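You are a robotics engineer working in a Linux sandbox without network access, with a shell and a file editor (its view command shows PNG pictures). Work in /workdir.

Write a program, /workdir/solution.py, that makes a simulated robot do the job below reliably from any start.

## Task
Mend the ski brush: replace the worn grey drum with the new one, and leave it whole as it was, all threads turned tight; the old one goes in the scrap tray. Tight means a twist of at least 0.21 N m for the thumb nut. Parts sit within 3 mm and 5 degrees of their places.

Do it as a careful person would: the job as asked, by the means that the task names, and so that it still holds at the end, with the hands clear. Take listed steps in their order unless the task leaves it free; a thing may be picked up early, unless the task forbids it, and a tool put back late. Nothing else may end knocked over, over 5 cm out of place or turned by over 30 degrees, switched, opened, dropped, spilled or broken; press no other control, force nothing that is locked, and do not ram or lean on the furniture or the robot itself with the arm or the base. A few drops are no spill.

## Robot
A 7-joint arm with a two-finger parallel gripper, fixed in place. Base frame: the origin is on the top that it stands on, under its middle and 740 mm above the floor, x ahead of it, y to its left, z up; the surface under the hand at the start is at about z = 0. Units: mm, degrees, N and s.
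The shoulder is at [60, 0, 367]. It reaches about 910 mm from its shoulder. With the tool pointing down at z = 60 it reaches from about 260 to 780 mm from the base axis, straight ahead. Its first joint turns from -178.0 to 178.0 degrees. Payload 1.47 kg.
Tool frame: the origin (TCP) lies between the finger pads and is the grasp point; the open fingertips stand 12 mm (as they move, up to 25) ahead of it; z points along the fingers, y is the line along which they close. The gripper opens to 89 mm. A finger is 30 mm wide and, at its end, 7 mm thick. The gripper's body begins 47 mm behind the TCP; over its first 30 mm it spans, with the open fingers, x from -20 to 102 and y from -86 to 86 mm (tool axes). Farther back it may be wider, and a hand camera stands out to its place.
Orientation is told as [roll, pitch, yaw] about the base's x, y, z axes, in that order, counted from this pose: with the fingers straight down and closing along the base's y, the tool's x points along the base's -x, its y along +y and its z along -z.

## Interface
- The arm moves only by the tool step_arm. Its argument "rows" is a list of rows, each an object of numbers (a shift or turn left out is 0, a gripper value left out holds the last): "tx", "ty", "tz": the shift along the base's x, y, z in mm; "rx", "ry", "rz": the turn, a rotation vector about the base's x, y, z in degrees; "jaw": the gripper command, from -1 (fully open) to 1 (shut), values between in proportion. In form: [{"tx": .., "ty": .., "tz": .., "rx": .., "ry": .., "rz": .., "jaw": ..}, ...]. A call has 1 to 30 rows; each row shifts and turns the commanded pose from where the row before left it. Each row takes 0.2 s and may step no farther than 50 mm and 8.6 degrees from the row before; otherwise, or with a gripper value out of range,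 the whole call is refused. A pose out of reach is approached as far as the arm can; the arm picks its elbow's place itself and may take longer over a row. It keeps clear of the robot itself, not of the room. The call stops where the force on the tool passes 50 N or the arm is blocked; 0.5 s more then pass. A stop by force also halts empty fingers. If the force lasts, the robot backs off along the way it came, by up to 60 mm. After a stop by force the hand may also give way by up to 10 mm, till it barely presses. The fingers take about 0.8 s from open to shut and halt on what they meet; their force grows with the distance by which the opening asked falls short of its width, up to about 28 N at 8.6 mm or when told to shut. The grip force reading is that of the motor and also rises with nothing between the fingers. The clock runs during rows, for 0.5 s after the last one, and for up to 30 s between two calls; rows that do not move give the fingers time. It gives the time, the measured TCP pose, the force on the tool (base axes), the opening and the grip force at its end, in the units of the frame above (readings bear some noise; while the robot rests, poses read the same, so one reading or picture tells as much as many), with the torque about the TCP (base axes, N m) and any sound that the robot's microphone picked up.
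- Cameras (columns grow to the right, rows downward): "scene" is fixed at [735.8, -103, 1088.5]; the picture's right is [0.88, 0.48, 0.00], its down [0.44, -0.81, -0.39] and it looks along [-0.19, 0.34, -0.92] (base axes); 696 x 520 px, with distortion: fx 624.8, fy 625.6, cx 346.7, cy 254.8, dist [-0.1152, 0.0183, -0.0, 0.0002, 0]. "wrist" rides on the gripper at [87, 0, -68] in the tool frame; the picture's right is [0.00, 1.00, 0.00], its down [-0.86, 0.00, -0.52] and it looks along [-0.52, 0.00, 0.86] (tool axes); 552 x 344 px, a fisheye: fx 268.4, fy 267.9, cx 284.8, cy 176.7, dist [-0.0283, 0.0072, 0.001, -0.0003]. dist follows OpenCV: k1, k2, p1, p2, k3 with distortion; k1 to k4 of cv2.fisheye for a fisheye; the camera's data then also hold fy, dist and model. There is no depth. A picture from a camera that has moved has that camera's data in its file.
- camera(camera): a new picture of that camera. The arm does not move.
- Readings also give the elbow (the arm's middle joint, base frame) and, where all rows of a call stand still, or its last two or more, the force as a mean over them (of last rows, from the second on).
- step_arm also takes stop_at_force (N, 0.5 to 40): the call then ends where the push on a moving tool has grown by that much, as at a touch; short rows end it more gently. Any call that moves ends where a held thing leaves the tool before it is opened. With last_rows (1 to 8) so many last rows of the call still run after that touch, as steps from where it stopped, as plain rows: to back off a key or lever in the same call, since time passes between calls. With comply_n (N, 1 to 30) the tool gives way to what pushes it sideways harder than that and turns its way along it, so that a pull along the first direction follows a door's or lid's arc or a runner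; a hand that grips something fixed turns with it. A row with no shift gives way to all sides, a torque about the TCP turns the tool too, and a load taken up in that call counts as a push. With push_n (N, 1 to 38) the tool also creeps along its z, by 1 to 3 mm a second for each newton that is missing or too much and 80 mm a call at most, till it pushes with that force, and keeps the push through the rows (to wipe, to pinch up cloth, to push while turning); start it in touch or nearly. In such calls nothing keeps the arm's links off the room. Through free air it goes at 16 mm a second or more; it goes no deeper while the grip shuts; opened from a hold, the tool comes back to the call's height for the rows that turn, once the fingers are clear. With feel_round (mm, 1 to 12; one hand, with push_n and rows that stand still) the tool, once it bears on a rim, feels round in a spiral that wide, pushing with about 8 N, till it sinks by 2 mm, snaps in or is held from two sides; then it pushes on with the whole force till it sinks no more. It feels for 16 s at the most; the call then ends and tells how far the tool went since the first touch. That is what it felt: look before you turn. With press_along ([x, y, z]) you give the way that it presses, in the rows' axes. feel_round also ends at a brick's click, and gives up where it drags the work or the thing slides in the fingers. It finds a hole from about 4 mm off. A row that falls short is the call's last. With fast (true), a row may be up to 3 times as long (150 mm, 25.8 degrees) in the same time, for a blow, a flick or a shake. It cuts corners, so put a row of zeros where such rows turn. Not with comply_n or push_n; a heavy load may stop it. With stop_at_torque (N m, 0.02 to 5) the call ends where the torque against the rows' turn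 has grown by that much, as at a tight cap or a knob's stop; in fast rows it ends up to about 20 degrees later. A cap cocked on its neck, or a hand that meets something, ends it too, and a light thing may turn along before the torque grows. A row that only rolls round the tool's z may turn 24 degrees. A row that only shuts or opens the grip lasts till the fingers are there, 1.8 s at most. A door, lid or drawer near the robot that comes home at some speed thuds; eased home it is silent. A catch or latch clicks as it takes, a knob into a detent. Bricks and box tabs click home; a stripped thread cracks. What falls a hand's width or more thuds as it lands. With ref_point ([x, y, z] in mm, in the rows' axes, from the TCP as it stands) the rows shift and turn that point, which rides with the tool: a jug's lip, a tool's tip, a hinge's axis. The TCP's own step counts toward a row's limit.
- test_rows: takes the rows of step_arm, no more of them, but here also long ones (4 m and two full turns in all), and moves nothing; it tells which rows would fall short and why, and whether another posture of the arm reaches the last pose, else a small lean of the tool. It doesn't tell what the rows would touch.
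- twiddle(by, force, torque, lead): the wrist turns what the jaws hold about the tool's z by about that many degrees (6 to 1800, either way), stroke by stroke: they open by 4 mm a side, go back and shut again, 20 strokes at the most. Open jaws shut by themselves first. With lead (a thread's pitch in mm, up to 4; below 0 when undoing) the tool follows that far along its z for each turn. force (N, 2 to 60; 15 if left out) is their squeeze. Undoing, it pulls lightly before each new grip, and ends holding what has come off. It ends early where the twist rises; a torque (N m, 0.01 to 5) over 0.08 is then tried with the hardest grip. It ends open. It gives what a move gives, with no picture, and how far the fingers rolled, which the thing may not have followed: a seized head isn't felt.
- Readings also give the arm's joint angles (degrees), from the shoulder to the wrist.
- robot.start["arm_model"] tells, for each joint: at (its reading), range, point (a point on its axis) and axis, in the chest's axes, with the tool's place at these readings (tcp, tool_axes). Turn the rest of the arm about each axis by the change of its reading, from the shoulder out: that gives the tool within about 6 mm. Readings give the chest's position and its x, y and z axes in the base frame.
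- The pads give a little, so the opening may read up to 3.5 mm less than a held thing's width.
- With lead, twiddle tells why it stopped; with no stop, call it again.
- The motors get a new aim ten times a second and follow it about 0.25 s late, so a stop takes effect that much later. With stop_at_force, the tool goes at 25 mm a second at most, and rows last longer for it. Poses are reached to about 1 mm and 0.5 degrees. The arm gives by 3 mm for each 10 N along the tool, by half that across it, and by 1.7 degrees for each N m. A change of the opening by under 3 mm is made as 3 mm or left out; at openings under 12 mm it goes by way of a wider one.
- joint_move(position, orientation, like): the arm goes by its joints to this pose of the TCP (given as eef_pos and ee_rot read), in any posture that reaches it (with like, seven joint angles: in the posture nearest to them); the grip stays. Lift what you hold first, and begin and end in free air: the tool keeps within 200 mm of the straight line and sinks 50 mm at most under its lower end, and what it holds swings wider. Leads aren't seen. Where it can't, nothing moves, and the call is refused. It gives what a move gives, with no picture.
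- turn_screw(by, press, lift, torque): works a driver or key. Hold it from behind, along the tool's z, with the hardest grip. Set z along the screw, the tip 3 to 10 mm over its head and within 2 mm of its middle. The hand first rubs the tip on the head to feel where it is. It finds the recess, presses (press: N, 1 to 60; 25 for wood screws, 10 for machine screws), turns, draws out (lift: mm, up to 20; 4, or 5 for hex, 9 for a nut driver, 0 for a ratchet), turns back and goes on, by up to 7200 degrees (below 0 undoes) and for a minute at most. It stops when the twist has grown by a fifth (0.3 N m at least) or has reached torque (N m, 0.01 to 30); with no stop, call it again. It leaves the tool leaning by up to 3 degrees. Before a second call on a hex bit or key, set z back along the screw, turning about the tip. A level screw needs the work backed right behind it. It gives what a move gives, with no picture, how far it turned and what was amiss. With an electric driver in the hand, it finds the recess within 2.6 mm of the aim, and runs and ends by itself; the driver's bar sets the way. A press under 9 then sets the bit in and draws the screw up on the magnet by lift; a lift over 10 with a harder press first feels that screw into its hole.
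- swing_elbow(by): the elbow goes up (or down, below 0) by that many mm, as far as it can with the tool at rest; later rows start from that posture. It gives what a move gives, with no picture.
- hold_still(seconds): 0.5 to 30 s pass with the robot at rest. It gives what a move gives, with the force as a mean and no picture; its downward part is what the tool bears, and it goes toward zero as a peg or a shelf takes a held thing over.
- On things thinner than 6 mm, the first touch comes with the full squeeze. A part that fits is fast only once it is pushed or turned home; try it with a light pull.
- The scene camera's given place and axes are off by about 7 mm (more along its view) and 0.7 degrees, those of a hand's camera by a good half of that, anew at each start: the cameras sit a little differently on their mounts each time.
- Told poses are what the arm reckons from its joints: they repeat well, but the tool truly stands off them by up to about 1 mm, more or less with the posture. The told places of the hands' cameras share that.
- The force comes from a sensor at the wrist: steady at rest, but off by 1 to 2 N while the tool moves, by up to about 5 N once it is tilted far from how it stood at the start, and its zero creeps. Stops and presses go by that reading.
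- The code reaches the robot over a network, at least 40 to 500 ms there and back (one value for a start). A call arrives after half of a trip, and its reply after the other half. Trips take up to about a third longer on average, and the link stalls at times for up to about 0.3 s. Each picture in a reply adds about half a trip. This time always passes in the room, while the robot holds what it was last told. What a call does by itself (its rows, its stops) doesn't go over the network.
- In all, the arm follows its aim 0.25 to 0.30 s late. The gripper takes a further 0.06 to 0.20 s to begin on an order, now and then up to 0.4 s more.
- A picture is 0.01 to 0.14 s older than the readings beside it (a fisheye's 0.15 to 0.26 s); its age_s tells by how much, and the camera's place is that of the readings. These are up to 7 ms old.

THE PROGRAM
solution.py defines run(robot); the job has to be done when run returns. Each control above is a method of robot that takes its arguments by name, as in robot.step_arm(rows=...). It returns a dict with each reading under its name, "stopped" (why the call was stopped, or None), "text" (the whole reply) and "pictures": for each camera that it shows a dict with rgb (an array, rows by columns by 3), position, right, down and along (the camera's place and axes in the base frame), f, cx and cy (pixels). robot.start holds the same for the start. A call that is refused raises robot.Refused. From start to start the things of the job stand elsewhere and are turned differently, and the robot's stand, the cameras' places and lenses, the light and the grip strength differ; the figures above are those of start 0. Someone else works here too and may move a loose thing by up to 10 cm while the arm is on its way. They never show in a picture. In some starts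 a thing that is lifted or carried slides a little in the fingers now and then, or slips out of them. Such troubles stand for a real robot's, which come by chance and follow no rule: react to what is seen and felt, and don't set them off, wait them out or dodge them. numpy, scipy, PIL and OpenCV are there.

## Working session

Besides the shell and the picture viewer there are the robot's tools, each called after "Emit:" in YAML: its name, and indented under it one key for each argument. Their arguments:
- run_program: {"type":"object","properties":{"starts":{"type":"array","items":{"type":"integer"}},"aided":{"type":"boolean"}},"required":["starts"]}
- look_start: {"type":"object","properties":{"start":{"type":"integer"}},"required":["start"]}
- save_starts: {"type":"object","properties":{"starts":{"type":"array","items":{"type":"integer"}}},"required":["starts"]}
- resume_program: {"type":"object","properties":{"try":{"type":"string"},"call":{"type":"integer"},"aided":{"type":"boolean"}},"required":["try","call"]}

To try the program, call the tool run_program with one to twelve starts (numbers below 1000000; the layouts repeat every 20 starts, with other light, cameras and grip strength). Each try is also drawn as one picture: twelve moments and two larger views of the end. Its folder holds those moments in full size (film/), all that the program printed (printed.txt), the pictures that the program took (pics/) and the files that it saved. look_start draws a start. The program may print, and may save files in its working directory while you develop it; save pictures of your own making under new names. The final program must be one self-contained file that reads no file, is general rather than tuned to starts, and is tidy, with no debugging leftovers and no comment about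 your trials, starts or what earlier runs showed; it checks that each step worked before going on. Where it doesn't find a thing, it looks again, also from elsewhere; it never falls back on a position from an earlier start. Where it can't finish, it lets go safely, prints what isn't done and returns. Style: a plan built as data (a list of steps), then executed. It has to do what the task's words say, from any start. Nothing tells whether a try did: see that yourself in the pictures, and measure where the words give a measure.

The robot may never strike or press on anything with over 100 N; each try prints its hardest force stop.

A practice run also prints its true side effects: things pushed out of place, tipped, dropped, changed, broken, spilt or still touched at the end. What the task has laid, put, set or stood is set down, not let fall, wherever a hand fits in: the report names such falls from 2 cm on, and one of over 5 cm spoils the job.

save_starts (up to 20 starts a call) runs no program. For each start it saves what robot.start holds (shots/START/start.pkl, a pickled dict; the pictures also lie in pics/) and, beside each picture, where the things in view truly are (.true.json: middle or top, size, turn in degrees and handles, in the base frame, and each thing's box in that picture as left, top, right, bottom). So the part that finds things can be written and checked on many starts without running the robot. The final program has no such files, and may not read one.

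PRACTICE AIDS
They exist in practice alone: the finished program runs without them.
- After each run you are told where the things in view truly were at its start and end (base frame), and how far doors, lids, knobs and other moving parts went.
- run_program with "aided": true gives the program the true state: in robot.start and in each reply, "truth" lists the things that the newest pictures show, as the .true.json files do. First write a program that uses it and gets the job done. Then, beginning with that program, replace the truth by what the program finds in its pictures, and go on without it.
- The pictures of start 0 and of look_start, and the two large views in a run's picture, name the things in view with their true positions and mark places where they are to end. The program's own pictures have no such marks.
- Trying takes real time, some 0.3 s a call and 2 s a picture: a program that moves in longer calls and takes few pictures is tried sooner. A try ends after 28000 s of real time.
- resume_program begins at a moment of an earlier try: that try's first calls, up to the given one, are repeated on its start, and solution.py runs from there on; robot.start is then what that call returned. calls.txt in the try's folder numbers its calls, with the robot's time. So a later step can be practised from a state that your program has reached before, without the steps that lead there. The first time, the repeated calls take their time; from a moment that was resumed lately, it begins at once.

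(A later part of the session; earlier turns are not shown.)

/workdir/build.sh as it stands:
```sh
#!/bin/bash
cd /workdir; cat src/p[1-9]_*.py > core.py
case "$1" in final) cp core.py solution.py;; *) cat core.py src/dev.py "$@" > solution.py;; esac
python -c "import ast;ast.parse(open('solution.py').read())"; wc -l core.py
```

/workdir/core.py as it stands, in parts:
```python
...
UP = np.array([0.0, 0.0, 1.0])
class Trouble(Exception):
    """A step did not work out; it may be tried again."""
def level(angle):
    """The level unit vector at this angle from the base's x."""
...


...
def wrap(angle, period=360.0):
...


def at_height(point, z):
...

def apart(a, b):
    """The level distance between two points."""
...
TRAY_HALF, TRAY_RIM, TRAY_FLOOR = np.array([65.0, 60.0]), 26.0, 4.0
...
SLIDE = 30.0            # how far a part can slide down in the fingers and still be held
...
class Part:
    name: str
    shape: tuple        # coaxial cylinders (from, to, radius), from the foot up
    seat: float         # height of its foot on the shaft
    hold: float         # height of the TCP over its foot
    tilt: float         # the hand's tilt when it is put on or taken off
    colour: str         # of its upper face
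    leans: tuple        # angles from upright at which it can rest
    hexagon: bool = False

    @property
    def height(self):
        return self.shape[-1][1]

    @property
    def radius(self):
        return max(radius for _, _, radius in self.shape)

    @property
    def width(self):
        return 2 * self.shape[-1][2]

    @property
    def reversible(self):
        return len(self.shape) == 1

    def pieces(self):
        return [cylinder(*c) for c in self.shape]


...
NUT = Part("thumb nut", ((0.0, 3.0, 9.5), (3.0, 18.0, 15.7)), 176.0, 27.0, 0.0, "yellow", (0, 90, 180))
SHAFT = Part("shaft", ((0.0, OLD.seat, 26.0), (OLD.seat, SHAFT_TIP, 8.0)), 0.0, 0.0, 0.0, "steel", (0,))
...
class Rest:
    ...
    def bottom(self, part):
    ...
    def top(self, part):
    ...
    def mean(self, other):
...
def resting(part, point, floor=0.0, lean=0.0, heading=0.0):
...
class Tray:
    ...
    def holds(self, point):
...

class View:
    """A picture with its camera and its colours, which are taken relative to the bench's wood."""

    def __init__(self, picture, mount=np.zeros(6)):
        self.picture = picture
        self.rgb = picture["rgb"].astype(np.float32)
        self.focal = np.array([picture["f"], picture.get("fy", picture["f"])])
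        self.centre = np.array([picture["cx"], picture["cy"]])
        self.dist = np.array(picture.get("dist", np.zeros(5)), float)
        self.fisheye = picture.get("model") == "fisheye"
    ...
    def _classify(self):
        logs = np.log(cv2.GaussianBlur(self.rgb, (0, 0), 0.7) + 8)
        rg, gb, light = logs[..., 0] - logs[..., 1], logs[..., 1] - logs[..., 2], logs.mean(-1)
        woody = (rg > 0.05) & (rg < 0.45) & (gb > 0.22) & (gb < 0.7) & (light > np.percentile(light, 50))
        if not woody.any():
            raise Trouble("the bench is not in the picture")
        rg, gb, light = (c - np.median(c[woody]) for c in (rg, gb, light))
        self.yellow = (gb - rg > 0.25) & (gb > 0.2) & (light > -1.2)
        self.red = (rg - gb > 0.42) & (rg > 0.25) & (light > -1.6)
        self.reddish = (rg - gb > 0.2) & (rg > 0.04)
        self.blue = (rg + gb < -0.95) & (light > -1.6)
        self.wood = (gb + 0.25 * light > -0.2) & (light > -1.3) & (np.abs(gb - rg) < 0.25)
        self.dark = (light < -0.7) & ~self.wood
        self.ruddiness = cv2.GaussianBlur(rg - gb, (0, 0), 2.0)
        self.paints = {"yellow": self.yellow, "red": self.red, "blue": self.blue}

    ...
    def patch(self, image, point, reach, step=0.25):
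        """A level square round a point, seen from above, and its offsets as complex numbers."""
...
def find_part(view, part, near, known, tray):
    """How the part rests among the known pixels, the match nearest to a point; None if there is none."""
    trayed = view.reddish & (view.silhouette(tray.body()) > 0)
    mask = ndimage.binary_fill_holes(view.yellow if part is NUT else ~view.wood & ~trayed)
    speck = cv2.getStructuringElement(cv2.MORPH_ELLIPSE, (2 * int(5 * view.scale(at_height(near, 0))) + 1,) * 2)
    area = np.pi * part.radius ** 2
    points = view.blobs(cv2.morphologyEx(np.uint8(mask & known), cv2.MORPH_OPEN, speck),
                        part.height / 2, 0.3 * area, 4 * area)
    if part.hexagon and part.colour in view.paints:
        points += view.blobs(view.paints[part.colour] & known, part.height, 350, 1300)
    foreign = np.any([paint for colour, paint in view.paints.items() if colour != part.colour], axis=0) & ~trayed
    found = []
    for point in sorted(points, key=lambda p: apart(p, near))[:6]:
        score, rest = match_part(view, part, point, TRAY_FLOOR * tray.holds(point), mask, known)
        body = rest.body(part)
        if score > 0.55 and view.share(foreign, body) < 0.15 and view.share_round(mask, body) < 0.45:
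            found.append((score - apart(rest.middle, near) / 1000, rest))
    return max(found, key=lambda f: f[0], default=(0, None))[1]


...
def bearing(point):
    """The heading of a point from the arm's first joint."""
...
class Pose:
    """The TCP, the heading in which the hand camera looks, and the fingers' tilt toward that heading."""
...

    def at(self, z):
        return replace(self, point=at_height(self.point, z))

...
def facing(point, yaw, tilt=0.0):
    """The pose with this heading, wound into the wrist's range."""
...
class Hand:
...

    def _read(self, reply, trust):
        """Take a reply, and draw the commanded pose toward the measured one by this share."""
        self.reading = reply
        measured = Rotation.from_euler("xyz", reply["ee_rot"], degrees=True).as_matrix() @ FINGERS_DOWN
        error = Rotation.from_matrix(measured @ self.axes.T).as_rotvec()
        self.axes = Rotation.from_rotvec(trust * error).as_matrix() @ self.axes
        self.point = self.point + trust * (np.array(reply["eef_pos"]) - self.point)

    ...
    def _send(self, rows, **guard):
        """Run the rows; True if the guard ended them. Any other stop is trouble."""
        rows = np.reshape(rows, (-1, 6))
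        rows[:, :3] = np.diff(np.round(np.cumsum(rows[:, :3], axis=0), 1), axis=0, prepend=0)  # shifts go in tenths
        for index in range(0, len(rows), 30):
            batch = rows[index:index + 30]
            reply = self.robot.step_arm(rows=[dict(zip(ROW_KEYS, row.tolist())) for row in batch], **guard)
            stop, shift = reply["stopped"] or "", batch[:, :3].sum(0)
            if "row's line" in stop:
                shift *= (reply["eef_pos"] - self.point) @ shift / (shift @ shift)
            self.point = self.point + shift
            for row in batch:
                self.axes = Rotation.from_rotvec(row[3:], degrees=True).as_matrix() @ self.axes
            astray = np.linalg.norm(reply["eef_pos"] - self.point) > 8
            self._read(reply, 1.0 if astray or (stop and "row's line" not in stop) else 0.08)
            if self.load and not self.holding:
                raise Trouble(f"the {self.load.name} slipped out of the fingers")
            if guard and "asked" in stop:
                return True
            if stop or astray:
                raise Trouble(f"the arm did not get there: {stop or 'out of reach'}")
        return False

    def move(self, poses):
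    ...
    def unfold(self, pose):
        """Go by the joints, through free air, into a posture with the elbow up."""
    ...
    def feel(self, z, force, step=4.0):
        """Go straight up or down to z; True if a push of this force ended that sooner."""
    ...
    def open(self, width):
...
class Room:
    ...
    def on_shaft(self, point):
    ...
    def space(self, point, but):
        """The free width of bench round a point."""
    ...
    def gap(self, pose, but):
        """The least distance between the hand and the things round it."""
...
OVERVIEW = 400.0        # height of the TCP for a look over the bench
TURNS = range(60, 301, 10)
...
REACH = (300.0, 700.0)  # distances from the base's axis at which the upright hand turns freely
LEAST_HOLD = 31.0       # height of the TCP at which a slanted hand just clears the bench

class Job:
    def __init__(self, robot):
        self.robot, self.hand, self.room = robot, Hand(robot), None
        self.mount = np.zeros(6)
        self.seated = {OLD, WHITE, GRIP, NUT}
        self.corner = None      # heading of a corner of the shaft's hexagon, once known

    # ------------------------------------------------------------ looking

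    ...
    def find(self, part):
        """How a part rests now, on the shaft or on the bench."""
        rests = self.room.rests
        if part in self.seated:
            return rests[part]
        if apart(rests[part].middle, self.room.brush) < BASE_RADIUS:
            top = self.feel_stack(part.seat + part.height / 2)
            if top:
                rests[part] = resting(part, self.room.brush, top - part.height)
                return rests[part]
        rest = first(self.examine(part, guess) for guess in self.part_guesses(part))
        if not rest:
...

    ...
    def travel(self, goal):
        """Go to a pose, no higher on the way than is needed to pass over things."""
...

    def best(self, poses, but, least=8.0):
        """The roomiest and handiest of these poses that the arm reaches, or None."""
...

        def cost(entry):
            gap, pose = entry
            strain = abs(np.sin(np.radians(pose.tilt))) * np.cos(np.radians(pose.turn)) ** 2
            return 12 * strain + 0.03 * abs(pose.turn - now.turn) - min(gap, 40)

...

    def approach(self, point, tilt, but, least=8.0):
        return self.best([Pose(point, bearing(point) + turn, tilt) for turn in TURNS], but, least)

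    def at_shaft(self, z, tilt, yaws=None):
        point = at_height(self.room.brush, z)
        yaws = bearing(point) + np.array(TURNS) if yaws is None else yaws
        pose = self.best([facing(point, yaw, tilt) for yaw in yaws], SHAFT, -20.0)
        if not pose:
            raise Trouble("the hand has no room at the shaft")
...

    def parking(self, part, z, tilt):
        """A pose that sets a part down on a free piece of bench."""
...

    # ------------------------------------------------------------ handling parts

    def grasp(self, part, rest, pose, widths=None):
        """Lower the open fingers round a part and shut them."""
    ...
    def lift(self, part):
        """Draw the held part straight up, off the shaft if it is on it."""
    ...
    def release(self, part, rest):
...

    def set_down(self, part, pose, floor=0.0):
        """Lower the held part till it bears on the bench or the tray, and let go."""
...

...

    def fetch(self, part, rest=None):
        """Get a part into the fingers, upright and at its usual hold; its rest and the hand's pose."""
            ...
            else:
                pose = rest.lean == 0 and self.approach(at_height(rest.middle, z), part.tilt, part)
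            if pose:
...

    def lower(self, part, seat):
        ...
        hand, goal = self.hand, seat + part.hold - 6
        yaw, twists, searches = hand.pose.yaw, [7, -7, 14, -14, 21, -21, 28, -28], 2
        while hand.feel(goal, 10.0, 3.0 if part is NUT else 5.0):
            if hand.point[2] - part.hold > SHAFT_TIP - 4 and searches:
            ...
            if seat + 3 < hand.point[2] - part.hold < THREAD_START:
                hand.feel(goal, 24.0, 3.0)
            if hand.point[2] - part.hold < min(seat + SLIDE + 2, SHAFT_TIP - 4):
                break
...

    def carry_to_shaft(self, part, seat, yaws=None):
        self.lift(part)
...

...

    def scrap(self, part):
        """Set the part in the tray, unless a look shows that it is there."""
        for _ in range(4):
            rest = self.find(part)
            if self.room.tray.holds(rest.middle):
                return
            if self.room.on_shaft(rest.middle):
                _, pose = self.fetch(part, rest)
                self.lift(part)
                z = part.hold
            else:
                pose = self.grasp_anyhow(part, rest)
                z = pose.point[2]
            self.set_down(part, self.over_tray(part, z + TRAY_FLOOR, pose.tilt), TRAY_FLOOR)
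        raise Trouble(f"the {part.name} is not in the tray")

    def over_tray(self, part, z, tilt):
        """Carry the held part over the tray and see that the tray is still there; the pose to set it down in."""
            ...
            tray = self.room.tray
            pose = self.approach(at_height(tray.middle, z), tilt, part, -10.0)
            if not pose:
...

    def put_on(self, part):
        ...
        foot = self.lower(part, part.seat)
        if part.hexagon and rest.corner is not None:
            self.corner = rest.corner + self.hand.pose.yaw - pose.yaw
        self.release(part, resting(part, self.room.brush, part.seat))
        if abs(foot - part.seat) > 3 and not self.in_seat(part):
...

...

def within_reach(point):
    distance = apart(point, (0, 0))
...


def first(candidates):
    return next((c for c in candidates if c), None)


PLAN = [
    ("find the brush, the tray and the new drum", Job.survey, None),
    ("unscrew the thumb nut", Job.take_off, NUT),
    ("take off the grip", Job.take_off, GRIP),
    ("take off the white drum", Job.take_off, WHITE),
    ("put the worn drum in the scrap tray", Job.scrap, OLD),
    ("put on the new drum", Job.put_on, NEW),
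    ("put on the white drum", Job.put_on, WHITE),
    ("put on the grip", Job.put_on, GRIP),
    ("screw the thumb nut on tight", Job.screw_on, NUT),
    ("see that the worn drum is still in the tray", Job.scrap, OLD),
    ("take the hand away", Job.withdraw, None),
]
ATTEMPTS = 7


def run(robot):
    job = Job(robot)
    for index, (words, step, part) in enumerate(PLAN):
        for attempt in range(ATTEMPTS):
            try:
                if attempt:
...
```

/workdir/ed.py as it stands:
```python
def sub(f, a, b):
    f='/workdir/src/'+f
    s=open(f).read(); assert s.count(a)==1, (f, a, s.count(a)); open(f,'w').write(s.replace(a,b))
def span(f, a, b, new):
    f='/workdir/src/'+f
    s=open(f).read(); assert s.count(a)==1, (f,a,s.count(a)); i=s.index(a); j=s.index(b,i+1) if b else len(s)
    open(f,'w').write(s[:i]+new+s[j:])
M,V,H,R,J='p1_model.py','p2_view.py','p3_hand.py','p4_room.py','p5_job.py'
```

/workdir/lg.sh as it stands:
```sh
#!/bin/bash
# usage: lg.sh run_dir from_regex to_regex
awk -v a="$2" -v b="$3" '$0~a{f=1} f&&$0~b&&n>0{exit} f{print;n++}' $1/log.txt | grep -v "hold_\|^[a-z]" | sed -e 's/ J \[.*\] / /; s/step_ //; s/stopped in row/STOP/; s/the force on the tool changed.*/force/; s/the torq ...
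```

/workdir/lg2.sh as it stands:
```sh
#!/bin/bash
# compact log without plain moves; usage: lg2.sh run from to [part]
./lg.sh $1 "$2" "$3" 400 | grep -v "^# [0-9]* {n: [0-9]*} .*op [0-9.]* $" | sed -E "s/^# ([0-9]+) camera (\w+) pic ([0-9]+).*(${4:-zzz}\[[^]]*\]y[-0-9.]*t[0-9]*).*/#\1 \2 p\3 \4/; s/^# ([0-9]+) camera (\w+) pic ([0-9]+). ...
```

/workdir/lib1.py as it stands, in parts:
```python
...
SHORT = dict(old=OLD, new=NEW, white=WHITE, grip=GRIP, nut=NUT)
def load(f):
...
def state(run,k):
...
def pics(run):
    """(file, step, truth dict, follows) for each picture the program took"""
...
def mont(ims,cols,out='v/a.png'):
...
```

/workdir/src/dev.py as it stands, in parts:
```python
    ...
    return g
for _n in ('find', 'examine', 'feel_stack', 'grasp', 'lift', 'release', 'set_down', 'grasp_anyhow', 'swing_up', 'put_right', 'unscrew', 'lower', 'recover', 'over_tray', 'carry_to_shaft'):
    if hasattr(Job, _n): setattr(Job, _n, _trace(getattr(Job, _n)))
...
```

```bash
cd /workdir && ./lg2.sh runs/013_start11 "STEP 8 " "> lower" nut | grep -v "> lift\|< examine\|> examine\|> find\|force: 12\|> release\|> put_r" | cut -c1-140 | head -90
```

```text
STEP 8 after call 363
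> screw_on  thumb nut
#368 wrist p40 nut[551.0, 270.0, 9.0]y-135.0t0
< spot Rest([549.8 276.5  15.7] l90 h249 cNone)
#372 wrist p41 nut[551.0, 270.0, 9.0]y-135.0t0
< spot Rest([550.2 270.    9. ] l0 h0 c24.7)
#376 wrist p42 nut[551.0, 270.0, 9.0]y-135.0t0
< spot Rest([550.4 269.7   9. ] l0 h0 c3.9)
< find Rest([550.3 269.9   9. ] l0 h0 c14.3)
> grasp  thumb nut Rest([550.3 269.9   9. ] l0 h0 c14.3) Pose([550.3 269.9  27. ] d210 t0)
#381 wrist p43 nut[551.0, 270.0, 9.0]y-135.0t0
# 382 {force: 6.0, n: 7} t 624.1 [550.5, 270.0, 27.4] [0.0, 0.0, -121.2] F [-0.1, 0.1, 0.3] Mz 0.0 op 62.0 
> carry_to_shaft  thumb nut 184.0 [np.float64(370.1545883072647)]
< at_shaft Pose([379.9 269.9 211. ] d330 t0)
INJECT drop thumb nut [517.4 269.9 140. ]
SOUND [heard: thud]
<! carry_to_shaft Trouble(dropped)
<! screw_on Trouble(dropped)
> recover 
> screw_on  thumb nut
#394 wrist p44 nut[646.0, 200.0, 9.0]y-113.0t180
< spot None
#398 wrist p45 nut[646.0, 200.0, 9.0]y-113.0t180
< spot Rest([646.7 200.    9. ] l180 h0 c-13.4)
#402 wrist p46 nut[646.0, 200.0, 9.0]y-113.0t180
< spot Rest([645.9 199.9   9. ] l180 h0 c8.0)
< find Rest([646.3 199.9   9. ] l180 h0 c-2.7)
> swing_up  thumb nut Rest([646.3 199.9   9. ] l180 h0 c-2.7)
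> grasp  thumb nut Rest([646.3 199.9   9. ] l180 h0 c-2.7) Pose([640.6 205.6  31. ] d116 t-45)
#407 wrist p47 nut[646.0, 200.0, 9.0]y-113.0t180
# 408 {force: 6.0, n: 6} t 656.3 [641.1, 205.2, 31.2] [0.2, 45.0, 135.2] F [0.1, -0.4, 0.2] Mz 0.03 op 61.5 
< parking Pose([546.2 234.6  31. ] d100 t45)
> set_down  thumb nut Pose([546.2 234.6  31. ] d100 t45)
# 413 {force: 5.0, n: 16} t 666.6 [546.8, 234.7, 28.0] [0.0, -44.9, 125.9] F [-0.4, 0.0, 0.7] Mz -0.03 op 31.5 STOP 15: force
< swing_up True
#420 wrist p48 nut[534.0, 253.0, 16.0]y-144.0t90
< spot Rest([532.1 256.7  15.7] l90 h305 cNone)
#424 wrist p49 nut[534.0, 253.0, 16.0]y-144.0t90
< spot Rest([534.3 252.9  15.7] l90 h126 cNone)
< find Rest([533.2 254.8  15.7] l90 h125 cNone)
> swing_up  thumb nut Rest([533.2 254.8  15.7] l90 h125 cNone)
< swing_up False
> grasp_anyhow  thumb nut Rest([533.2 254.8  15.7] l90 h125 cNone)
> grasp  thumb nut Rest([533.2 254.8  15.7] l90 h125 cNone) Pose([533.2 254.8  27. ] d277 t0) (12.0, 75.0)
#428 wrist p50 nut[534.0, 253.0, 16.0]y-144.0t90
# 429 {force: 6.0, n: 9} t 687.2 [533.3, 254.7, 26.3] [-0.1, 0.0, -54.4] F [0.0, 0.0, 0.3] Mz 0.0 op 88.8 
< grasp_anyhow Pose([533.2 254.8  27. ] d277 t0)
< parking Pose([549.9 269.9  27. ] d280 t0)
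> set_down  thumb nut Pose([549.9 269.9  27. ] d280 t0)
# 434 {force: 5.0, n: 16} t 695.1 [550.2, 269.8, 26.7] [0.0, 0.0, -51.1] F [-0.2, 0.0, 0.3] Mz 0.0 op 31.2 STOP 14: force
#441 wrist p51 nut[553.0, 270.0, 16.0]y-141.0t90
< spot Rest([553.6 269.8  15.7] l90 h125 cNone)
#445 wrist p52 nut[553.0, 270.0, 16.0]y-141.0t90
< spot Rest([551.  273.1  15.7] l90 h309 cNone)
< find Rest([552.3 271.5  15.7] l90 h307 cNone)
> swing_up  thumb nut Rest([552.3 271.5  15.7] l90 h307 cNone)
> grasp  thumb nut Rest([552.3 271.5  15.7] l90 h307 cNone) Pose([561.2 259.7  31. ] d100 t45)
#450 wrist p53 nut[553.0, 270.0, 16.0]y-141.0t90
# 451 {force: 6.0, n: 9} t 717.0 [561.0, 260.4, 30.9] [0.0, -44.7, 127.1] F [-0.5, -0.1, 0.1] Mz -0.05 op 62.0 
< parking Pose([549.9 269.9  31. ] d260 t-45)
> set_down  thumb nut Pose([549.9 269.9  31. ] d260 t-45)
# 456 {force: 5.0, n: 16} t 730.2 [550.1, 269.5, 27.9] [0.0, 45.0, -71.2] F [-0.4, -0.6, 0.5] Mz -0.06 op 32.0 STOP 15: force
< swing_up True
#463 wrist p54
< spot None
#467 wrist p55
< spot Rest([548.  285.1   9. ] l180 h0 c6.0)
#471 wrist p56
< spot Rest([547.6 284.5   9. ] l180 h0 c21.8)
< find Rest([547.8 284.8   9. ] l180 h0 c13.9)
> swing_up  thumb nut Rest([547.8 284.8   9. ] l180 h0 c13.9)
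> grasp  thumb nut Rest([547.8 284.8   9. ] l180 h0 c13.9) Pose([551.8 277.9  31. ] d91 t45)
#476 wrist p57
# 477 {force: 6.0, n: 6} t 758.7 [552.3, 278.1, 30.8] [0.2, -45.2, 119.8] F [-0.4, 0.2, -0.1] Mz -0.03 op 62.0 
< parking Pose([549.9 269.9  31. ] d260 t-45)
> set_down  thumb nut Pose([549.9 269.9  31. ] d260 t-45)
# 482 {force: 5.0, n: 16} t 771.9 [550.3, 269.8, 28.1] [0.0, 45.0, -71.2] F [-0.4, -0.5, 0.8] Mz -0.02 op 31.5 STOP 15: force
< swing_up True
#489 wrist p58 nut[536.0, 290.0, 16.0]y-161.0t90
< spot Rest([535.8 289.3  15.7] l90 h110 cNone)
#493 wrist p59 nut[536.0, 290.0, 16.0]y-161.0t90
< spot Rest([534.7 293.4  15.7] l90 h288 cNone)
< find Rest([535.3 291.4  15.7] l90 h289 cNone)
> swing_up  thumb nut Rest([535.3 291.4  15.7] l90 h289 cNone)
> grasp  thumb nut Rest([535.3 291.4  15.7] l90 h289 cNone) Pose([540.  277.4  31. ] d79 t45)
#498 wrist p60 nut[536.0, 290.0, 16.0]y-161.0t90
# 499 {force: 6.0, n: 9} t 794.4 [540.4, 277.0, 30.9] [0.0, -44.9, 108.7] F [-0.3, 0.1, 0.0] Mz -0.03 op 61.5 
< parking Pose([549.9 269.9  31. ] d260 t-45)
> set_down  thumb nut Pose([549.9 269.9  31. ] d260 t-45)
# 504 {force: 5.0, n: 16} t 807.9 [550.4, 269.2, 27.9] [0.2, 45.1, -70.8] F [-0.4, -0.2, 0.4] Mz -0.02 op 30.8 STOP 15: force
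```

```bash
cd /workdir && cat > t12.py <<'E'
from lib1 import *
bad=[];tot={}
for run in sys.argv[1:]:
    for f,step,tr,part,nxt in pics(run):
        if step and 'spot' in nxt and 'wrist' in f:
            key=[k for k,p in SHORT.items() if p is part][0]
            if key not in tr: continue
            pos=np.array(json.load(open(f[:-4]+'.json'))['position'])
            c,_,t=tr[key]
            if apart(pos,c)>140 or pos[2]>330: continue
            cls='up' if t<10 else 'flip' if t>170 else 'lie' if 85<t<110 else 'askew'
            m=re.search(r'Rest\(\[([^\]]*)\] l([\d.]+) h(-?\d+) c(\S+)\)',nxt)
            tot.setdefault((key,cls),[0,0])[0]+=1
            if m:
                p=np.array(list(map(float,m[1].split()))); l=float(m[2]); e=apart(p,c)
                ok=e<4 and (abs(l-t)<10 or (part.reversible and abs(l-180+t)<10))
            else: ok=False;e=-1;l=-1
            if not ok:
                tot[key,cls][1]+=1; print(f[5:],key,c,t,'camz',round(pos[2]),'got',l,round(e,1))
print(tot)
E
python t12.py runs/013_start{3,6,9,11,12,13,14}; for s in 3 6 9 11 12 13 14; do echo $s $(grep -o "J \[[^]]*\]" runs/013_start$s/log.txt | tr -d 'J[],' | awk 'NR==1{for(i=1;i<=7;i++){a[i]=$i;b[i]=$i}} {for(i=1;i<=7;i++){if($i<a[i])a[i]=$i; if($i>b[i])b[i]=$i}} END{for(i=1;i<=7;i++)printf "%d..%d ",a[i],b[i]}'); done; python -c "
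import pickle;d=pickle.load(open('shots/0/start.pkl','rb'));print([j['range'] for j in d['arm_model']['joints']] if isinstance(d['arm_model'],dict) and 'joints' in d['arm_model'] else d['arm_model'])"
```

```text
013_start6/pics/250_wrist.png old [306. 300.  28.] 90.0 camz 197 got 90.0 5.6
013_start6/pics/452_wrist.png grip [547. 235.  20.] 104.0 camz 197 got 180.0 8.2
013_start6/pics/478_wrist.png grip [548. 236.  20.] 104.0 camz 197 got 180.0 8.2
013_start6/pics/570_wrist.png grip [547. 236.  20.] 104.0 camz 197 got 180.0 7.5
013_start6/pics/596_wrist.png grip [547. 236.  20.] 104.0 camz 197 got 180.0 8.4
013_start6/pics/643_wrist.png grip [546. 236.  20.] 104.0 camz 198 got 180.0 7.3
013_start6/pics/713_wrist.png grip [547. 236.  20.] 104.0 camz 197 got 180.0 7.6
013_start6/pics/739_wrist.png grip [547. 236.  20.] 104.0 camz 197 got 180.0 8.1
013_start6/pics/765_wrist.png grip [547. 236.  20.] 104.0 camz 197 got 180.0 7.7
013_start6/pics/790_wrist.png grip [547. 236.  20.] 104.0 camz 198 got 180.0 7.3
013_start6/pics/816_wrist.png grip [547. 236.  20.] 104.0 camz 198 got 180.0 7.9
013_start6/pics/842_wrist.png grip [547. 236.  20.] 104.0 camz 198 got 180.0 7.3
013_start11/pics/414_wrist.png nut [551. 270.   9.] 0.0 camz 197 got 90.0 6.6
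013_start11/pics/468_wrist.png nut [534. 253.  16.] 90.0 camz 197 got 90.0 4.2
013_start11/pics/563_wrist.png nut [543. 286.   9.] 180.0 camz 198 got -1 -1
013_start11/pics/591_wrist.png nut [546. 255.   9.] 0.0 camz 197 got -1 -1
013_start13/pics/272_wrist.png new [599. 228.  21.] 180.0 camz 305 got -1 -1
{('nut', 'up'): [29, 2], ('grip', 'lie'): [105, 11], ('white', 'up'): [18, 0], ('old', 'lie'): [11, 1], ('new', 'up'): [16, 0], ('nut', 'lie'): [10, 1], ('grip', 'up'): [22, 0], ('white', 'lie'): [6, 0], ('old', 'up'): [10, 0], ('white', 'flip'): [4, 0], ('nut', 'flip'): [5, 1], ('new', 'flip'): [2, 1]}
3 -20..115 -16..86 -136..35 59..173 -15..76 10..103 -150..150
6 -148..41 -66..62 -1..151 85..162 -95..64 6..93 -152..151
9 -81..52 -21..83 -37..109 36..167 -92..159 -78..108 -175..149
11 -144..140 -62..93 -102..154 78..164 -75..91 2..103 -168..176
12 4..165 -75..51 -156..38 64..168 -90..67 2..91 -150..150
13 -48..61 -35..70 -16..69 66..165 -77..47 -1..88 -150..153
14 -144..92 -60..80 -68..158 82..173 -87..132 2..105 -175..147
{'at': [69.09, -33.67, -31.16, 122.16, -16.71, 87.62, -136.92], 'range': [[-175.0, 175.0], [-116.0, 118.0], [-175.0, 175.0], [-3.0, 181.0], [-175.0, 175.0], [-95.0, 178.0], [-175.0, 175.0]], 'point': [[60.0, 0.0, 0.0], [60.0, 0.0, 0.0], [2.0, -151.7, 243.9], [40.7, -126.5, 268.8], [308.1, 93.1, 328.8], [308.1, 93.1, 328.8], [363.7, 145.0, 231.8]], 'axis': [[0.0, 0.0, 1.0], [-0.9341, 0.357, 0.0], [-0.1979, -0.5179, 0.8323], [-0.6456, 0.7078, 0.2869], [0.7298, 0.6824, -0.0415], [-0.683, 0.7304, -0.0003], [0.0003, -0.0001, -1.0]], 'slides': [False, False, False, False, False, False, False], 'tcp': [363.7, 145.0, 82.0], 'tool_axes': [[-1.0, 0.0, -0.0003], [0.0, 1.0, -0.0001], [0.0003, -0.0001, -1.0]]}
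```

```bash
cd /workdir && python t11.py 013_start11:414,563,591,468 013_start6:452 013_start13:272
```

```text
runs/013_start11/pics/414_wrist.png [145.95 310.02   0.  ] [145.95 310.02   0.  ] (array([549.75, 276.46,  15.7 ]), 90)
runs/013_start11/pics/468_wrist.png [145.95 310.02   0.  ] [145.95 310.02   0.  ] (array([532.06, 256.68,  15.7 ]), 90)
runs/013_start11/pics/563_wrist.png [145.95 310.02   0.  ] [145.95 310.02   0.  ] None
runs/013_start11/pics/591_wrist.png [145.95 310.02   0.  ] [145.95 310.02   0.  ] None
runs/013_start6/pics/452_wrist.png [151.66 308.52   0.  ] [151.66 308.52   0.  ] (array([541.2 , 240.77,  26.  ]), 180)
runs/013_start13/pics/272_wrist.png [198.06 302.62   0.  ] [198.06 302.62   0.  ] None
```

View /workdir/v/a.png

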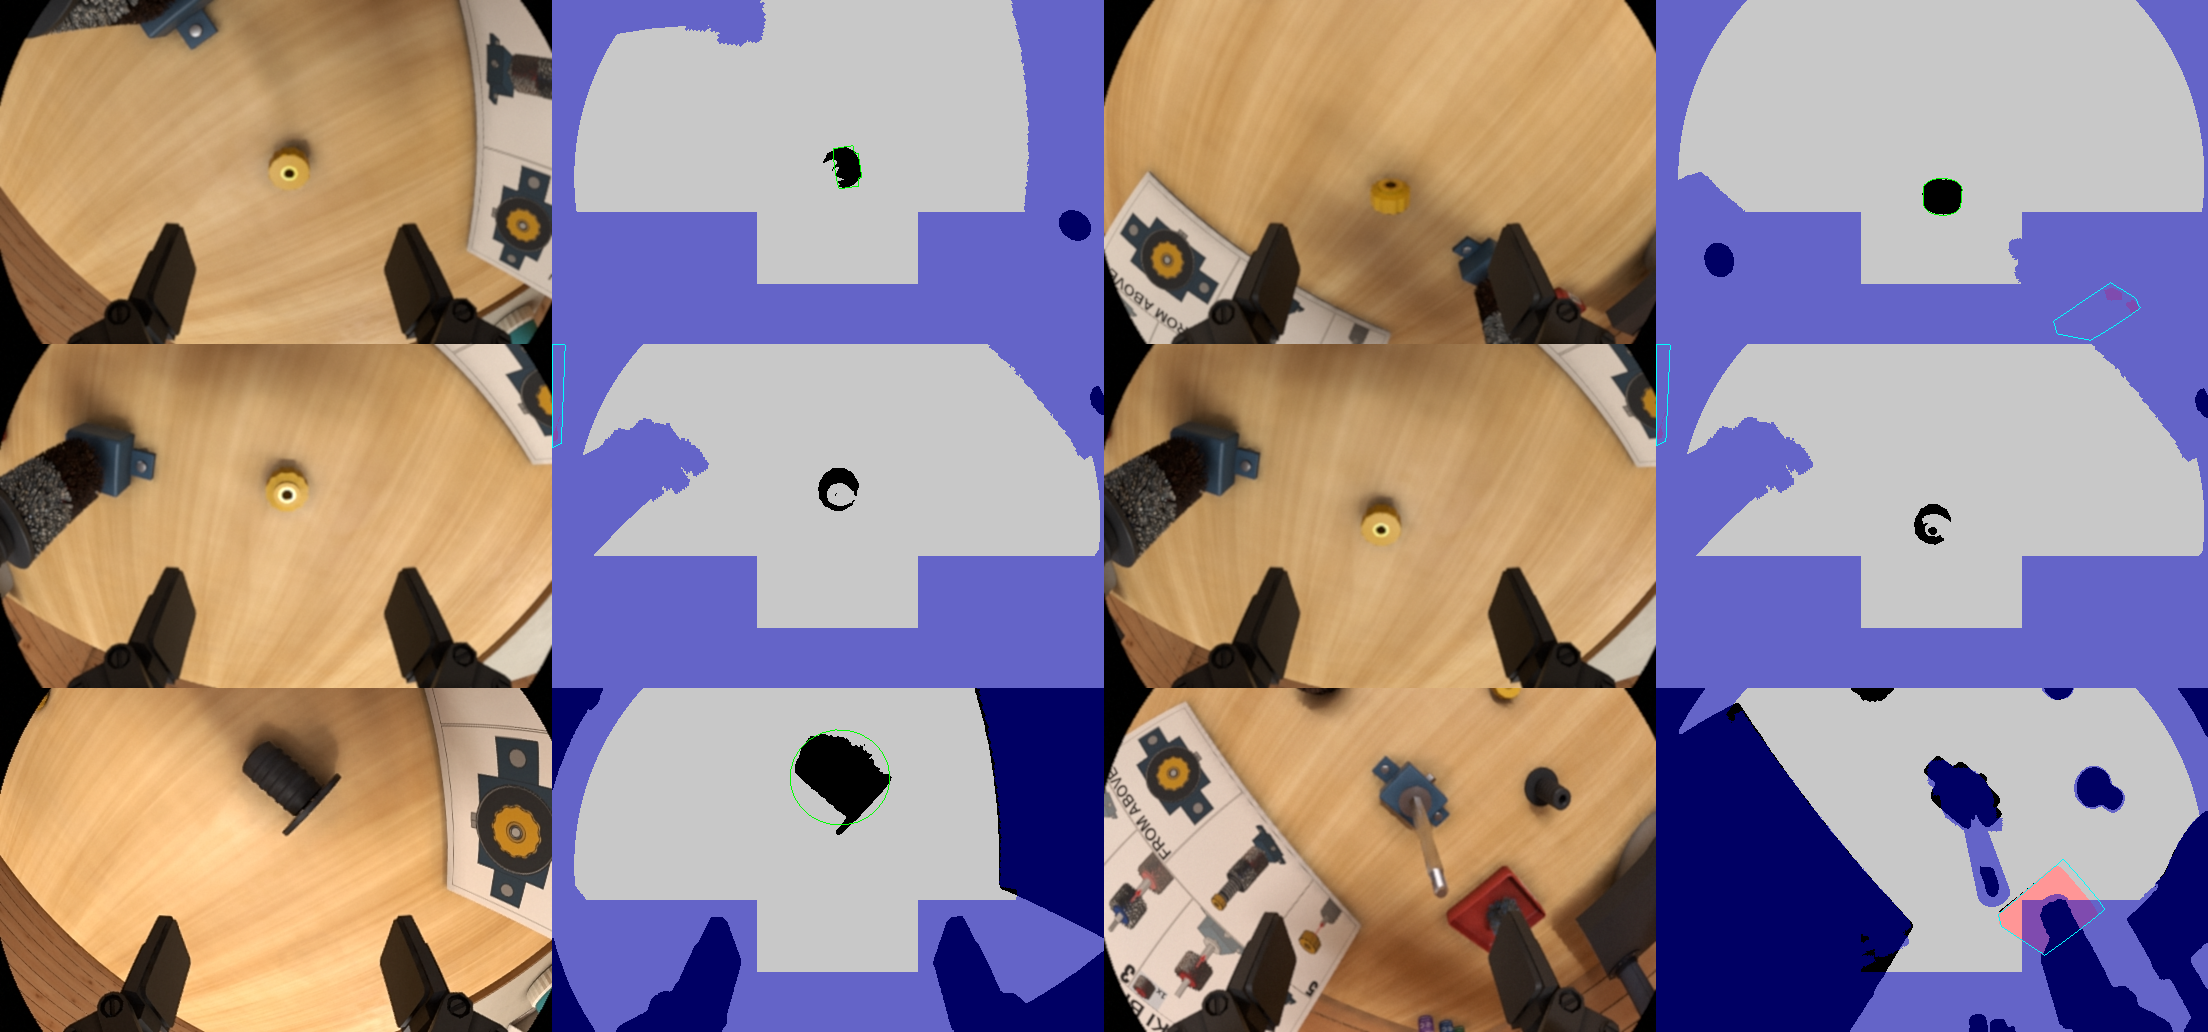

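```bash
cd /workdir && cat > t13.py <<'E'
from lib1 import *
for run in sys.argv[1:]:
    out=[]
    for key in ('new','white'):
        seq=[]
        for f,step,tr,part,nxt in pics(run):
            if key in tr and tr[key][0][2]>50 and step>=5:
                v=(step,round(wrap(tr[key][1],60)),int(tr[key][2]))
                if not seq or seq[-1][1:]!=v[1:]: seq.append(v)
        out.append((key,seq))
    print(run,out)
E
python t13.py runs/012_* runs/013_start{6,9,11,12,13,14}; awk '/STEP/{s=$2} /J \[/{match($0,/J \[[^]]*\]/); j=substr($0,RSTART+3,RLENGTH-4); split(j,a,", "); f=(a[6]<0); if(f!=g){print "step",s,$0; g=f}}' runs/013_start9/log.txt | cut -c1-200
```

```text
runs/012_start17 [('new', [(6, -30, 0)]), ('white', [(7, 29, 0)])]
runs/012_start19 [('new', [(6, -17, 0)]), ('white', [(7, -15, 0)])]
runs/012_start2 [('new', [(6, -2, 0)]), ('white', [(7, -4, 0)])]
runs/012_start4 [('new', [(6, 0, 0)]), ('white', [(7, 0, 0)])]
runs/012_start5 [('new', [(6, 16, 0)]), ('white', [(7, 15, 0)])]
runs/012_start7 [('new', [(6, -3, 0)]), ('white', [(7, 0, 0)])]
runs/013_start6 [('new', [(6, -3, 0)]), ('white', [(7, -5, 0)])]
runs/013_start9 [('new', [(6, -4, 0)]), ('white', [(7, -4, 180)])]
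runs/013_start11 [('new', [(6, 7, 0)]), ('white', [(8, 6, 180)])]
runs/013_start12 [('new', [(7, 6, 0)]), ('white', [(7, 3, 180)])]
runs/013_start13 [('new', [(6, 6, 180)]), ('white', [(7, 5, 0)])]
runs/013_start14 [('new', [(6, 3, 0), (7, 2, 0)]), ('white', [(7, -1, 180), (7, -2, 180)])]
step 1        # 128 step_ {'stop_at_force': 5.0, 'n': 16} t 217.7 [366.3, 44.4, 27.7] [-0.2, 0.1, 148.2] F [-0.2, -0.1, -0.4] Mz 0.01 op 18.0 J [4, 23, 0, 158, -20, -1, 55] stopped in row 14: the forc
step 1          # 130 step_ {'n': 1} t 220.1 [366.2, 44.0, 67.8] [-0.2, 0.2, 148.1] F [0.1, 0.2, -0.4] Mz 0.0 op 41.8 J [-6, 12, 10, 160, -15, 8, 51] 
step 8          # 406 step_ {'n': 17} t 693.1 [365.4, 40.7, 62.4] [0.1, -23.5, 145.3] F [-0.4, -0.8, -0.1] Mz -0.04 op 31.7 J [-39, 57, 49, 113, 146, -51, -116] 
```

```bash
cd /workdir && python - <<'E'
from ed import *
sub(M,'''    def pieces(self):
''','''    def swing(self, lean):
        """The angle from a toppled rest to the next more upright one."""
        return lean - self.leans[self.leans.index(lean) - 1]

    def pieces(self):
''')
sub(V,'''        self.yellow = (gb - rg > 0.25) & (gb > 0.2) & (light > -1.2)
''','''        self.yellow = hulls((gb - rg > 0.25) & (gb > 0.2) & (light > -1.2))  # glare bleaches the nut's middle
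''')
sub(V,'''class View:
''','''def hulls(mask):
    """The mask with its patches filled out to their convex outlines."""
    filled = mask.astype(np.uint8)
    for outline in cv2.findContours(filled, cv2.RETR_EXTERNAL, cv2.CHAIN_APPROX_SIMPLE)[0]:
        cv2.fillConvexPoly(filled, cv2.convexHull(outline), 1)
    return filled > 0


class View:
''')
sub(V,'''    mask = ndimage.binary_fill_holes(view.yellow if part is NUT else ~view.wood & ~trayed)
''','''    mask = view.yellow if part is NUT else ndimage.binary_fill_holes(~view.wood & ~trayed)
''')
sub(H,'''    def at(self, z):
''','''    @property
    def strain(self):
        """How much the tilt bends the wrist toward its ends, from 0 to 1."""
        return abs(np.sin(np.radians(self.tilt))) * np.cos(np.radians(self.turn)) ** 2

    def at(self, z):
''')
sub(H,'''    def _read(self''','''    @property
    def wound(self):
        """Whether the wrist has swung over into a posture in which it turns less freely."""
        _, _, _, _, roll, bend, _ = self.reading["joint angles"]
        return bend < 0 or abs(roll) > 80

    def _read(self''')
sub(H,'''            astray = np.linalg.norm(reply["eef_pos"] - self.point) > 8
''','''            astray = np.linalg.norm(reply["eef_pos"] - self.point) > 8 + 0.4 * np.linalg.norm(reply["wrist_force"])
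''')
sub(J,'''            strain = abs(np.sin(np.radians(pose.tilt))) * np.cos(np.radians(pose.turn)) ** 2
            return 12 * strain''','''            return 12 * pose.strain''')
sub(J,'''        self.corner = None      # heading''','''        self.scrapped = False   # whether the worn drum was last let go on the tray's floor
        self.corner = None      # heading''')
sub(J,'''        rests = self.room.rests
        if part in self.seated:
''','''        rests = self.room.rests
        self.unwind()
        if part in self.seated:
''')
sub(J,'''        rests[part] = rest
        return rest
''','''        if part is NUT and rest.lean == rests[part].lean and abs(wrap(rest.heading - rests[part].heading)) > 90:
            rest = replace(rest, heading=rest.heading + 180)    # its outline hardly tells the nut's ends apart
        rests[part] = rest
        return rest
''')
sub(J,'''    def best(self''','''    def unwind(self):
        """Bring a wound wrist back to its usual posture, high over the bench."""
        if self.hand.wound:
            self.travel(replace(self.hand.pose, point=within_reach(at_height(self.hand.point, OVERVIEW))))
            self.hand.unfold(Pose(self.hand.point, bearing(self.hand.point) + 180))

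    def best(self''')
span(J,'    def parking(','    # ------------------------------------------------------------ handling','''    def parking(self, part, z, tilt, suits=None):
        """A pose that sets a part down on a free piece of bench, among those that suit."""
        points = [self.room.brush + r * level(a) + z * UP for r in (130, 170, 210, 250) for a in range(0, 360, 12)]
        points = [point for point in points if 330 < apart(point, (0, 0)) < 620]
        points.sort(key=lambda p: 0.2 * apart(p, self.room.brush) + 0.05 * apart(p, self.hand.point)
                    - min(self.room.space(p, part), 115))
        pose = first(self.best(filter(suits, all_round(point, tilt)), part, 20.0) for point in points[:20])
        if not pose:
            raise Trouble(f"there is no room to set the {part.name} down")
        return pose

''')
span(J,'    def approach(','    def at_shaft(','')
span(J,'    def set_down(','    def fetch(','''    def set_down(self, part, pose, rest):
        """Lower the held part till it bears on the bench or the tray, and let go."""
        self.travel(pose.at(pose.point[2] + SLIDE + 5))
        if not self.hand.feel(pose.point[2] - 15, 5.0, 3.0):
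            raise Trouble(f"nothing bears the {part.name}")
        self.release(part, rest)

    def park(self, part):
        pose = self.parking(part, part.hold, self.hand.pose.tilt)
        self.set_down(part, pose, resting(part, pose.point))
        return pose

    def grasp_anyhow(self, part, rest):
        """Take a part however it rests: from straight above, or aslant where the arm does not reach so."""
        over_rim = TRAY_RIM + 24 if part.hexagon and self.room.tray.holds(rest.middle) else 0
        point = at_height(rest.middle, max(rest.middle[2] + 6, rest.top(part) - 18, NUT.hold, over_rim))
        across = [facing(point, rest.heading + a) for a in (0, 180)] if rest.lean % 180 else []
        aslant = [Pose(at_height(point, max(point[2], LEAST_HOLD)), bearing(point) + 180, t) for t in (-30, 30, -50)]
        pose = (self.best(across, part, 0.0) or self.best(all_round(point, 0.0), part, -40.0)
                or self.best(aslant, part, -40.0))
        if not pose:
            raise Trouble(f"the {part.name} is out of reach")
        self.grasp(part, rest, pose, (12.0, 75.0))
        return pose

    def put_right(self, part, rest):
        """Move a part that rests awkwardly to a free piece of bench, and swing it up if there is room for that."""
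        pose = self.best(swing_holds(part, rest), part, 5.0)
        if pose:
            self.grasp(part, rest, pose)
            z, tilt = max(part.hold, LEAST_HOLD), 90 - part.swing(rest.lean) - pose.tilt
            lean, heading = rest.lean - part.swing(rest.lean), 180 * (pose.tilt > 0)
        else:
            pose = self.grasp_anyhow(part, rest)
            z, tilt, lean, heading = pose.point[2], pose.tilt, rest.lean, rest.heading - pose.yaw
        self.lift(part)

        def rest_at(place):
            return resting(part, place.point, 0.0, lean, place.yaw + heading)

        def leaves_room(place):
            return any(h.strain < 0.3 and self.room.gap(h, part) > 20 for h in swing_holds(part, rest_at(place)))

        place = self.parking(part, z, tilt, leaves_room if lean else None)
        self.set_down(part, place, rest_at(place))

''')
sub(J,'''rest.lean == 0 and self.approach(at_height(rest.middle, z), part.tilt, part)''','''rest.lean == 0 and self.best(all_round(at_height(rest.middle, z), part.tilt), part)''')
sub(J,'''        yaw, twists, searches = hand.pose.yaw, [7, -7, 14, -14, 21, -21, 28, -28], 2
''','''        yaw, twists, searches = hand.pose.yaw, [10, -10, 20, -20, 30], 2
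''')
sub(J,'''                hand.feel(goal, 24.0, 3.0)
''','''                hand.feel(goal - 10, 24.0, 3.0)
''')
sub(J,'''    def carry_to_shaft(''','''    def centre(self):
        """Turn the held drum to either end of its play on the hexagon, and back to the middle."""
        ends = []
        for angle in (20, -25):
            self.hand.roll(angle, 1.0, stop_at_torque=0.12)
            ends.append(self.hand.pose.yaw)
        self.hand.move([replace(self.hand.pose, yaw=np.mean(ends))])

    def carry_to_shaft(''')
span(J,'    def scrap(','    def over_tray(','''    def scrap(self, part):
        """Set the part down in the tray, unless a look shows that it stands where it was set."""
        for _ in range(4):
            rest = self.find(part)
            if self.scrapped and self.room.tray.holds(rest.middle):
                return
            self.scrapped = False
            pose = self.fetch(part, rest)[1] if self.room.on_shaft(rest.middle) else self.grasp_anyhow(part, rest)
            self.lift(part)
            place = self.over_tray(part, pose.point[2] - rest.bottom(part) + TRAY_FLOOR, pose.tilt)
            self.set_down(part, place, resting(part, place.point, TRAY_FLOOR, rest.lean))
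            self.scrapped = True
        raise Trouble(f"the {part.name} is not in the tray")

''')
sub(J,'''self.approach(at_height(tray.middle, z), tilt, part, -10.0)''','''self.best(all_round(at_height(tray.middle, z), tilt), part, -10.0)''')
sub(J,'''        if part.hexagon and rest.corner is not None:
            self.corner = rest.corner + self.hand.pose.yaw - pose.yaw
''','''        if part.hexagon:
            self.centre()
        if part.hexagon and rest.corner is not None:
            self.corner = rest.corner + self.hand.pose.yaw - pose.yaw
''')
sub(J,'''class Job:
''','''def first(candidates):
    return next((c for c in candidates if c), None)


def within_reach(point):
    distance = apart(point, (0, 0))
    return at_height(point * np.clip(distance, *REACH) / distance, point[2])


def all_round(point, tilt):
    return [Pose(point, bearing(point) + turn, tilt) for turn in TURNS]


def swing_holds(part, rest):
    """The slanted holds from which the hand can swing a toppled part to its next more upright rest."""
    rise = max(LEAST_HOLD + rest.bottom(part) - rest.middle[2], 0)
    spacing = 15 if rest.lean == 180 else 180 if part.reversible else 360
    for heading in rest.heading + np.arange(0, 360 if rest.lean else 0, spacing):
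        point = rest.middle + min(16, 30 - rise) * level(heading) + rise * UP
        yield facing(point, heading, 45 - part.swing(rest.lean))
        yield facing(point, heading + 180, 45)


class Job:
''')
s=open('src/p5_job.py').read()
i=s.rindex('def within_reach'); j=s.index('PLAN = [')
open('src/p5_job.py','w').write(s[:i]+s[j:])
sub(J,'''        yaws = bearing(point) + np.array(TURNS) if yaws is None else yaws
        pose = self.best([facing(point, yaw, tilt) for yaw in yaws], SHAFT, -20.0)
''','''        poses = all_round(point, tilt) if yaws is None else [facing(point, yaw, tilt) for yaw in yaws]
        pose = self.best(poses, SHAFT, -20.0)
''')
sub('dev.py',"'swing_up', ","'centre', ")
E
./build.sh; grep -n "approach" core.py; python t10.py runs/013_start11 | grep nut | cut -c1-150; python - <<'E'
from lib1 import *
ims=[]
for run in ['runs/013_start9','runs/013_start13','runs/013_start14']:
    room,mount=state(run,1); seen={}
    for f,step,tr,part,nxt in pics(run):
        for key in ('white','new'):
            if key in tr and 'wrist' in f and tr[key][2] in (0,180) and tr[key][0][2]<30:
                v=View(load(f),mount); c=tr[key][0]
                if apart(v.position,c)<100 and v.position[2]<220 and seen.get((key,tr[key][2]),0)<1:
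                    seen[key,tr[key][2]]=1
                    im=np.dstack([v.patch(v.rgb[...,k],c+21*UP,32,0.25)[0] for k in range(3)]).astype(np.uint8).copy()
                    cv2.putText(im,f'{key} {tr[key][2]}',(3,14),0,0.5,(0,255,255),1); ims.append(im)
mont(ims,5)
E
```

```text
1174 core.py
013_start11/pics/414_wrist.png nut 0.0 camdist 105 -> (array([548., 275.,  16.]), 90) err 6.4 | was Rest([549.8 276.5  15.7] l90 h249 cNone)
013_start11/pics/419_wrist.png nut 0.0 camdist 100 -> (array([550., 270.,   9.]), 0) err 0.8 | was Rest([550.2 270.    9. ] l0 h0 c24.7)
013_start11/pics/423_wrist.png nut 0.0 camdist 104 -> (array([550., 270.,   9.]), 0) err 0.7 | was Rest([550.4 269.7   9. ] l0 h0 c3.9)
013_start11/pics/441_wrist.png nut 180.0 camdist 220 -> None err None | was None
013_start11/pics/445_wrist.png nut 180.0 camdist 131 -> (array([647., 200.,   9.]), 180) err 0.7 | was Rest([646.7 200.    9. ] l180 h0 c-13.4)
013_start11/pics/450_wrist.png nut 180.0 camdist 104 -> (array([646., 200.,   9.]), 180) err 0.1 | was Rest([645.9 199.9   9. ] l180 h0 c8.0)
013_start11/pics/468_wrist.png nut 90.0 camdist 126 -> (array([532., 257.,  16.]), 90) err 4.1 | was Rest([532.1 256.7  15.7] l90 h305 cNone)
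013_start11/pics/473_wrist.png nut 90.0 camdist 108 -> (array([534., 253.,  16.]), 90) err 0.4 | was Rest([534.3 252.9  15.7] l90 h126 cNone)
013_start11/pics/490_wrist.png nut 90.0 camdist 106 -> (array([554., 270.,  16.]), 90) err 0.6 | was Rest([553.6 269.8  15.7] l90 h125 cNone)
013_start11/pics/494_wrist.png nut 90.0 camdist 104 -> (array([551., 273.,  16.]), 90) err 3.7 | was Rest([551.  273.1  15.7] l90 h309 cNone)
013_start11/pics/513_wrist.png nut -1 camdist 0 -> (array([548., 284.,   9.]), 180) err None | was None
013_start11/pics/517_wrist.png nut -1 camdist 0 -> (array([548., 285.,   9.]), 180) err None | was Rest([548.  285.1   9. ] l180 h0 c6.0)
013_start11/pics/521_wrist.png nut -1 camdist 0 -> (array([548., 284.,   9.]), 180) err None | was Rest([547.6 284.5   9. ] l180 h0 c21.8)
013_start11/pics/540_wrist.png nut 90.0 camdist 81 -> (array([536., 290.,  16.]), 90) err 0.6 | was Rest([535.8 289.3  15.7] l90 h110 cNone)
013_start11/pics/544_wrist.png nut 90.0 camdist 105 -> (array([535., 293.,  16.]), 90) err 3.6 | was Rest([534.7 293.4  15.7] l90 h288 cNone)
013_start11/pics/563_wrist.png nut 180.0 camdist 86 -> (array([544., 286.,   9.]), 180) err 0.7 | was None
013_start11/pics/567_wrist.png nut 180.0 camdist 122 -> (array([543., 287.,   9.]), 180) err 0.8 | was Rest([543.1 286.8   9. ] l180 h0 c-11.6)
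013_start11/pics/571_wrist.png nut 180.0 camdist 105 -> (array([543., 286.,   9.]), 180) err 0.5 | was Rest([542.6 286.3   9. ] l180 h0 c-25.1)
013_start11/pics/591_wrist.png nut 0.0 camdist 117 -> (array([546., 254.,   9.]), 0) err 0.6 | was None
013_start11/pics/595_wrist.png nut 0.0 camdist 92 -> (array([546., 255.,   9.]), 0) err 0.1 | was Rest([546.  254.9   9. ] l0 h0 c5.1)
013_start11/pics/599_wrist.png nut 0.0 camdist 105 -> (array([546., 254.,   9.]), 0) err 0.6 | was Rest([545.7 254.5   9. ] l0 h0 c-28.6)
```

View /workdir/v/a.png

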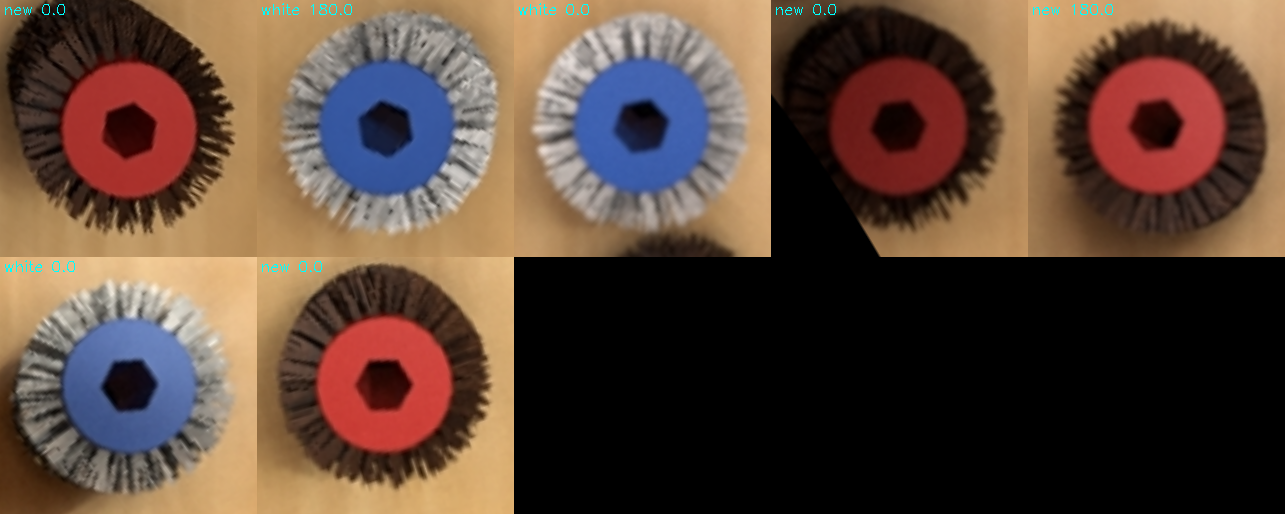

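```bash
cd /workdir && ./build.sh src/x_drop.py
```

```text
1174 core.py
```

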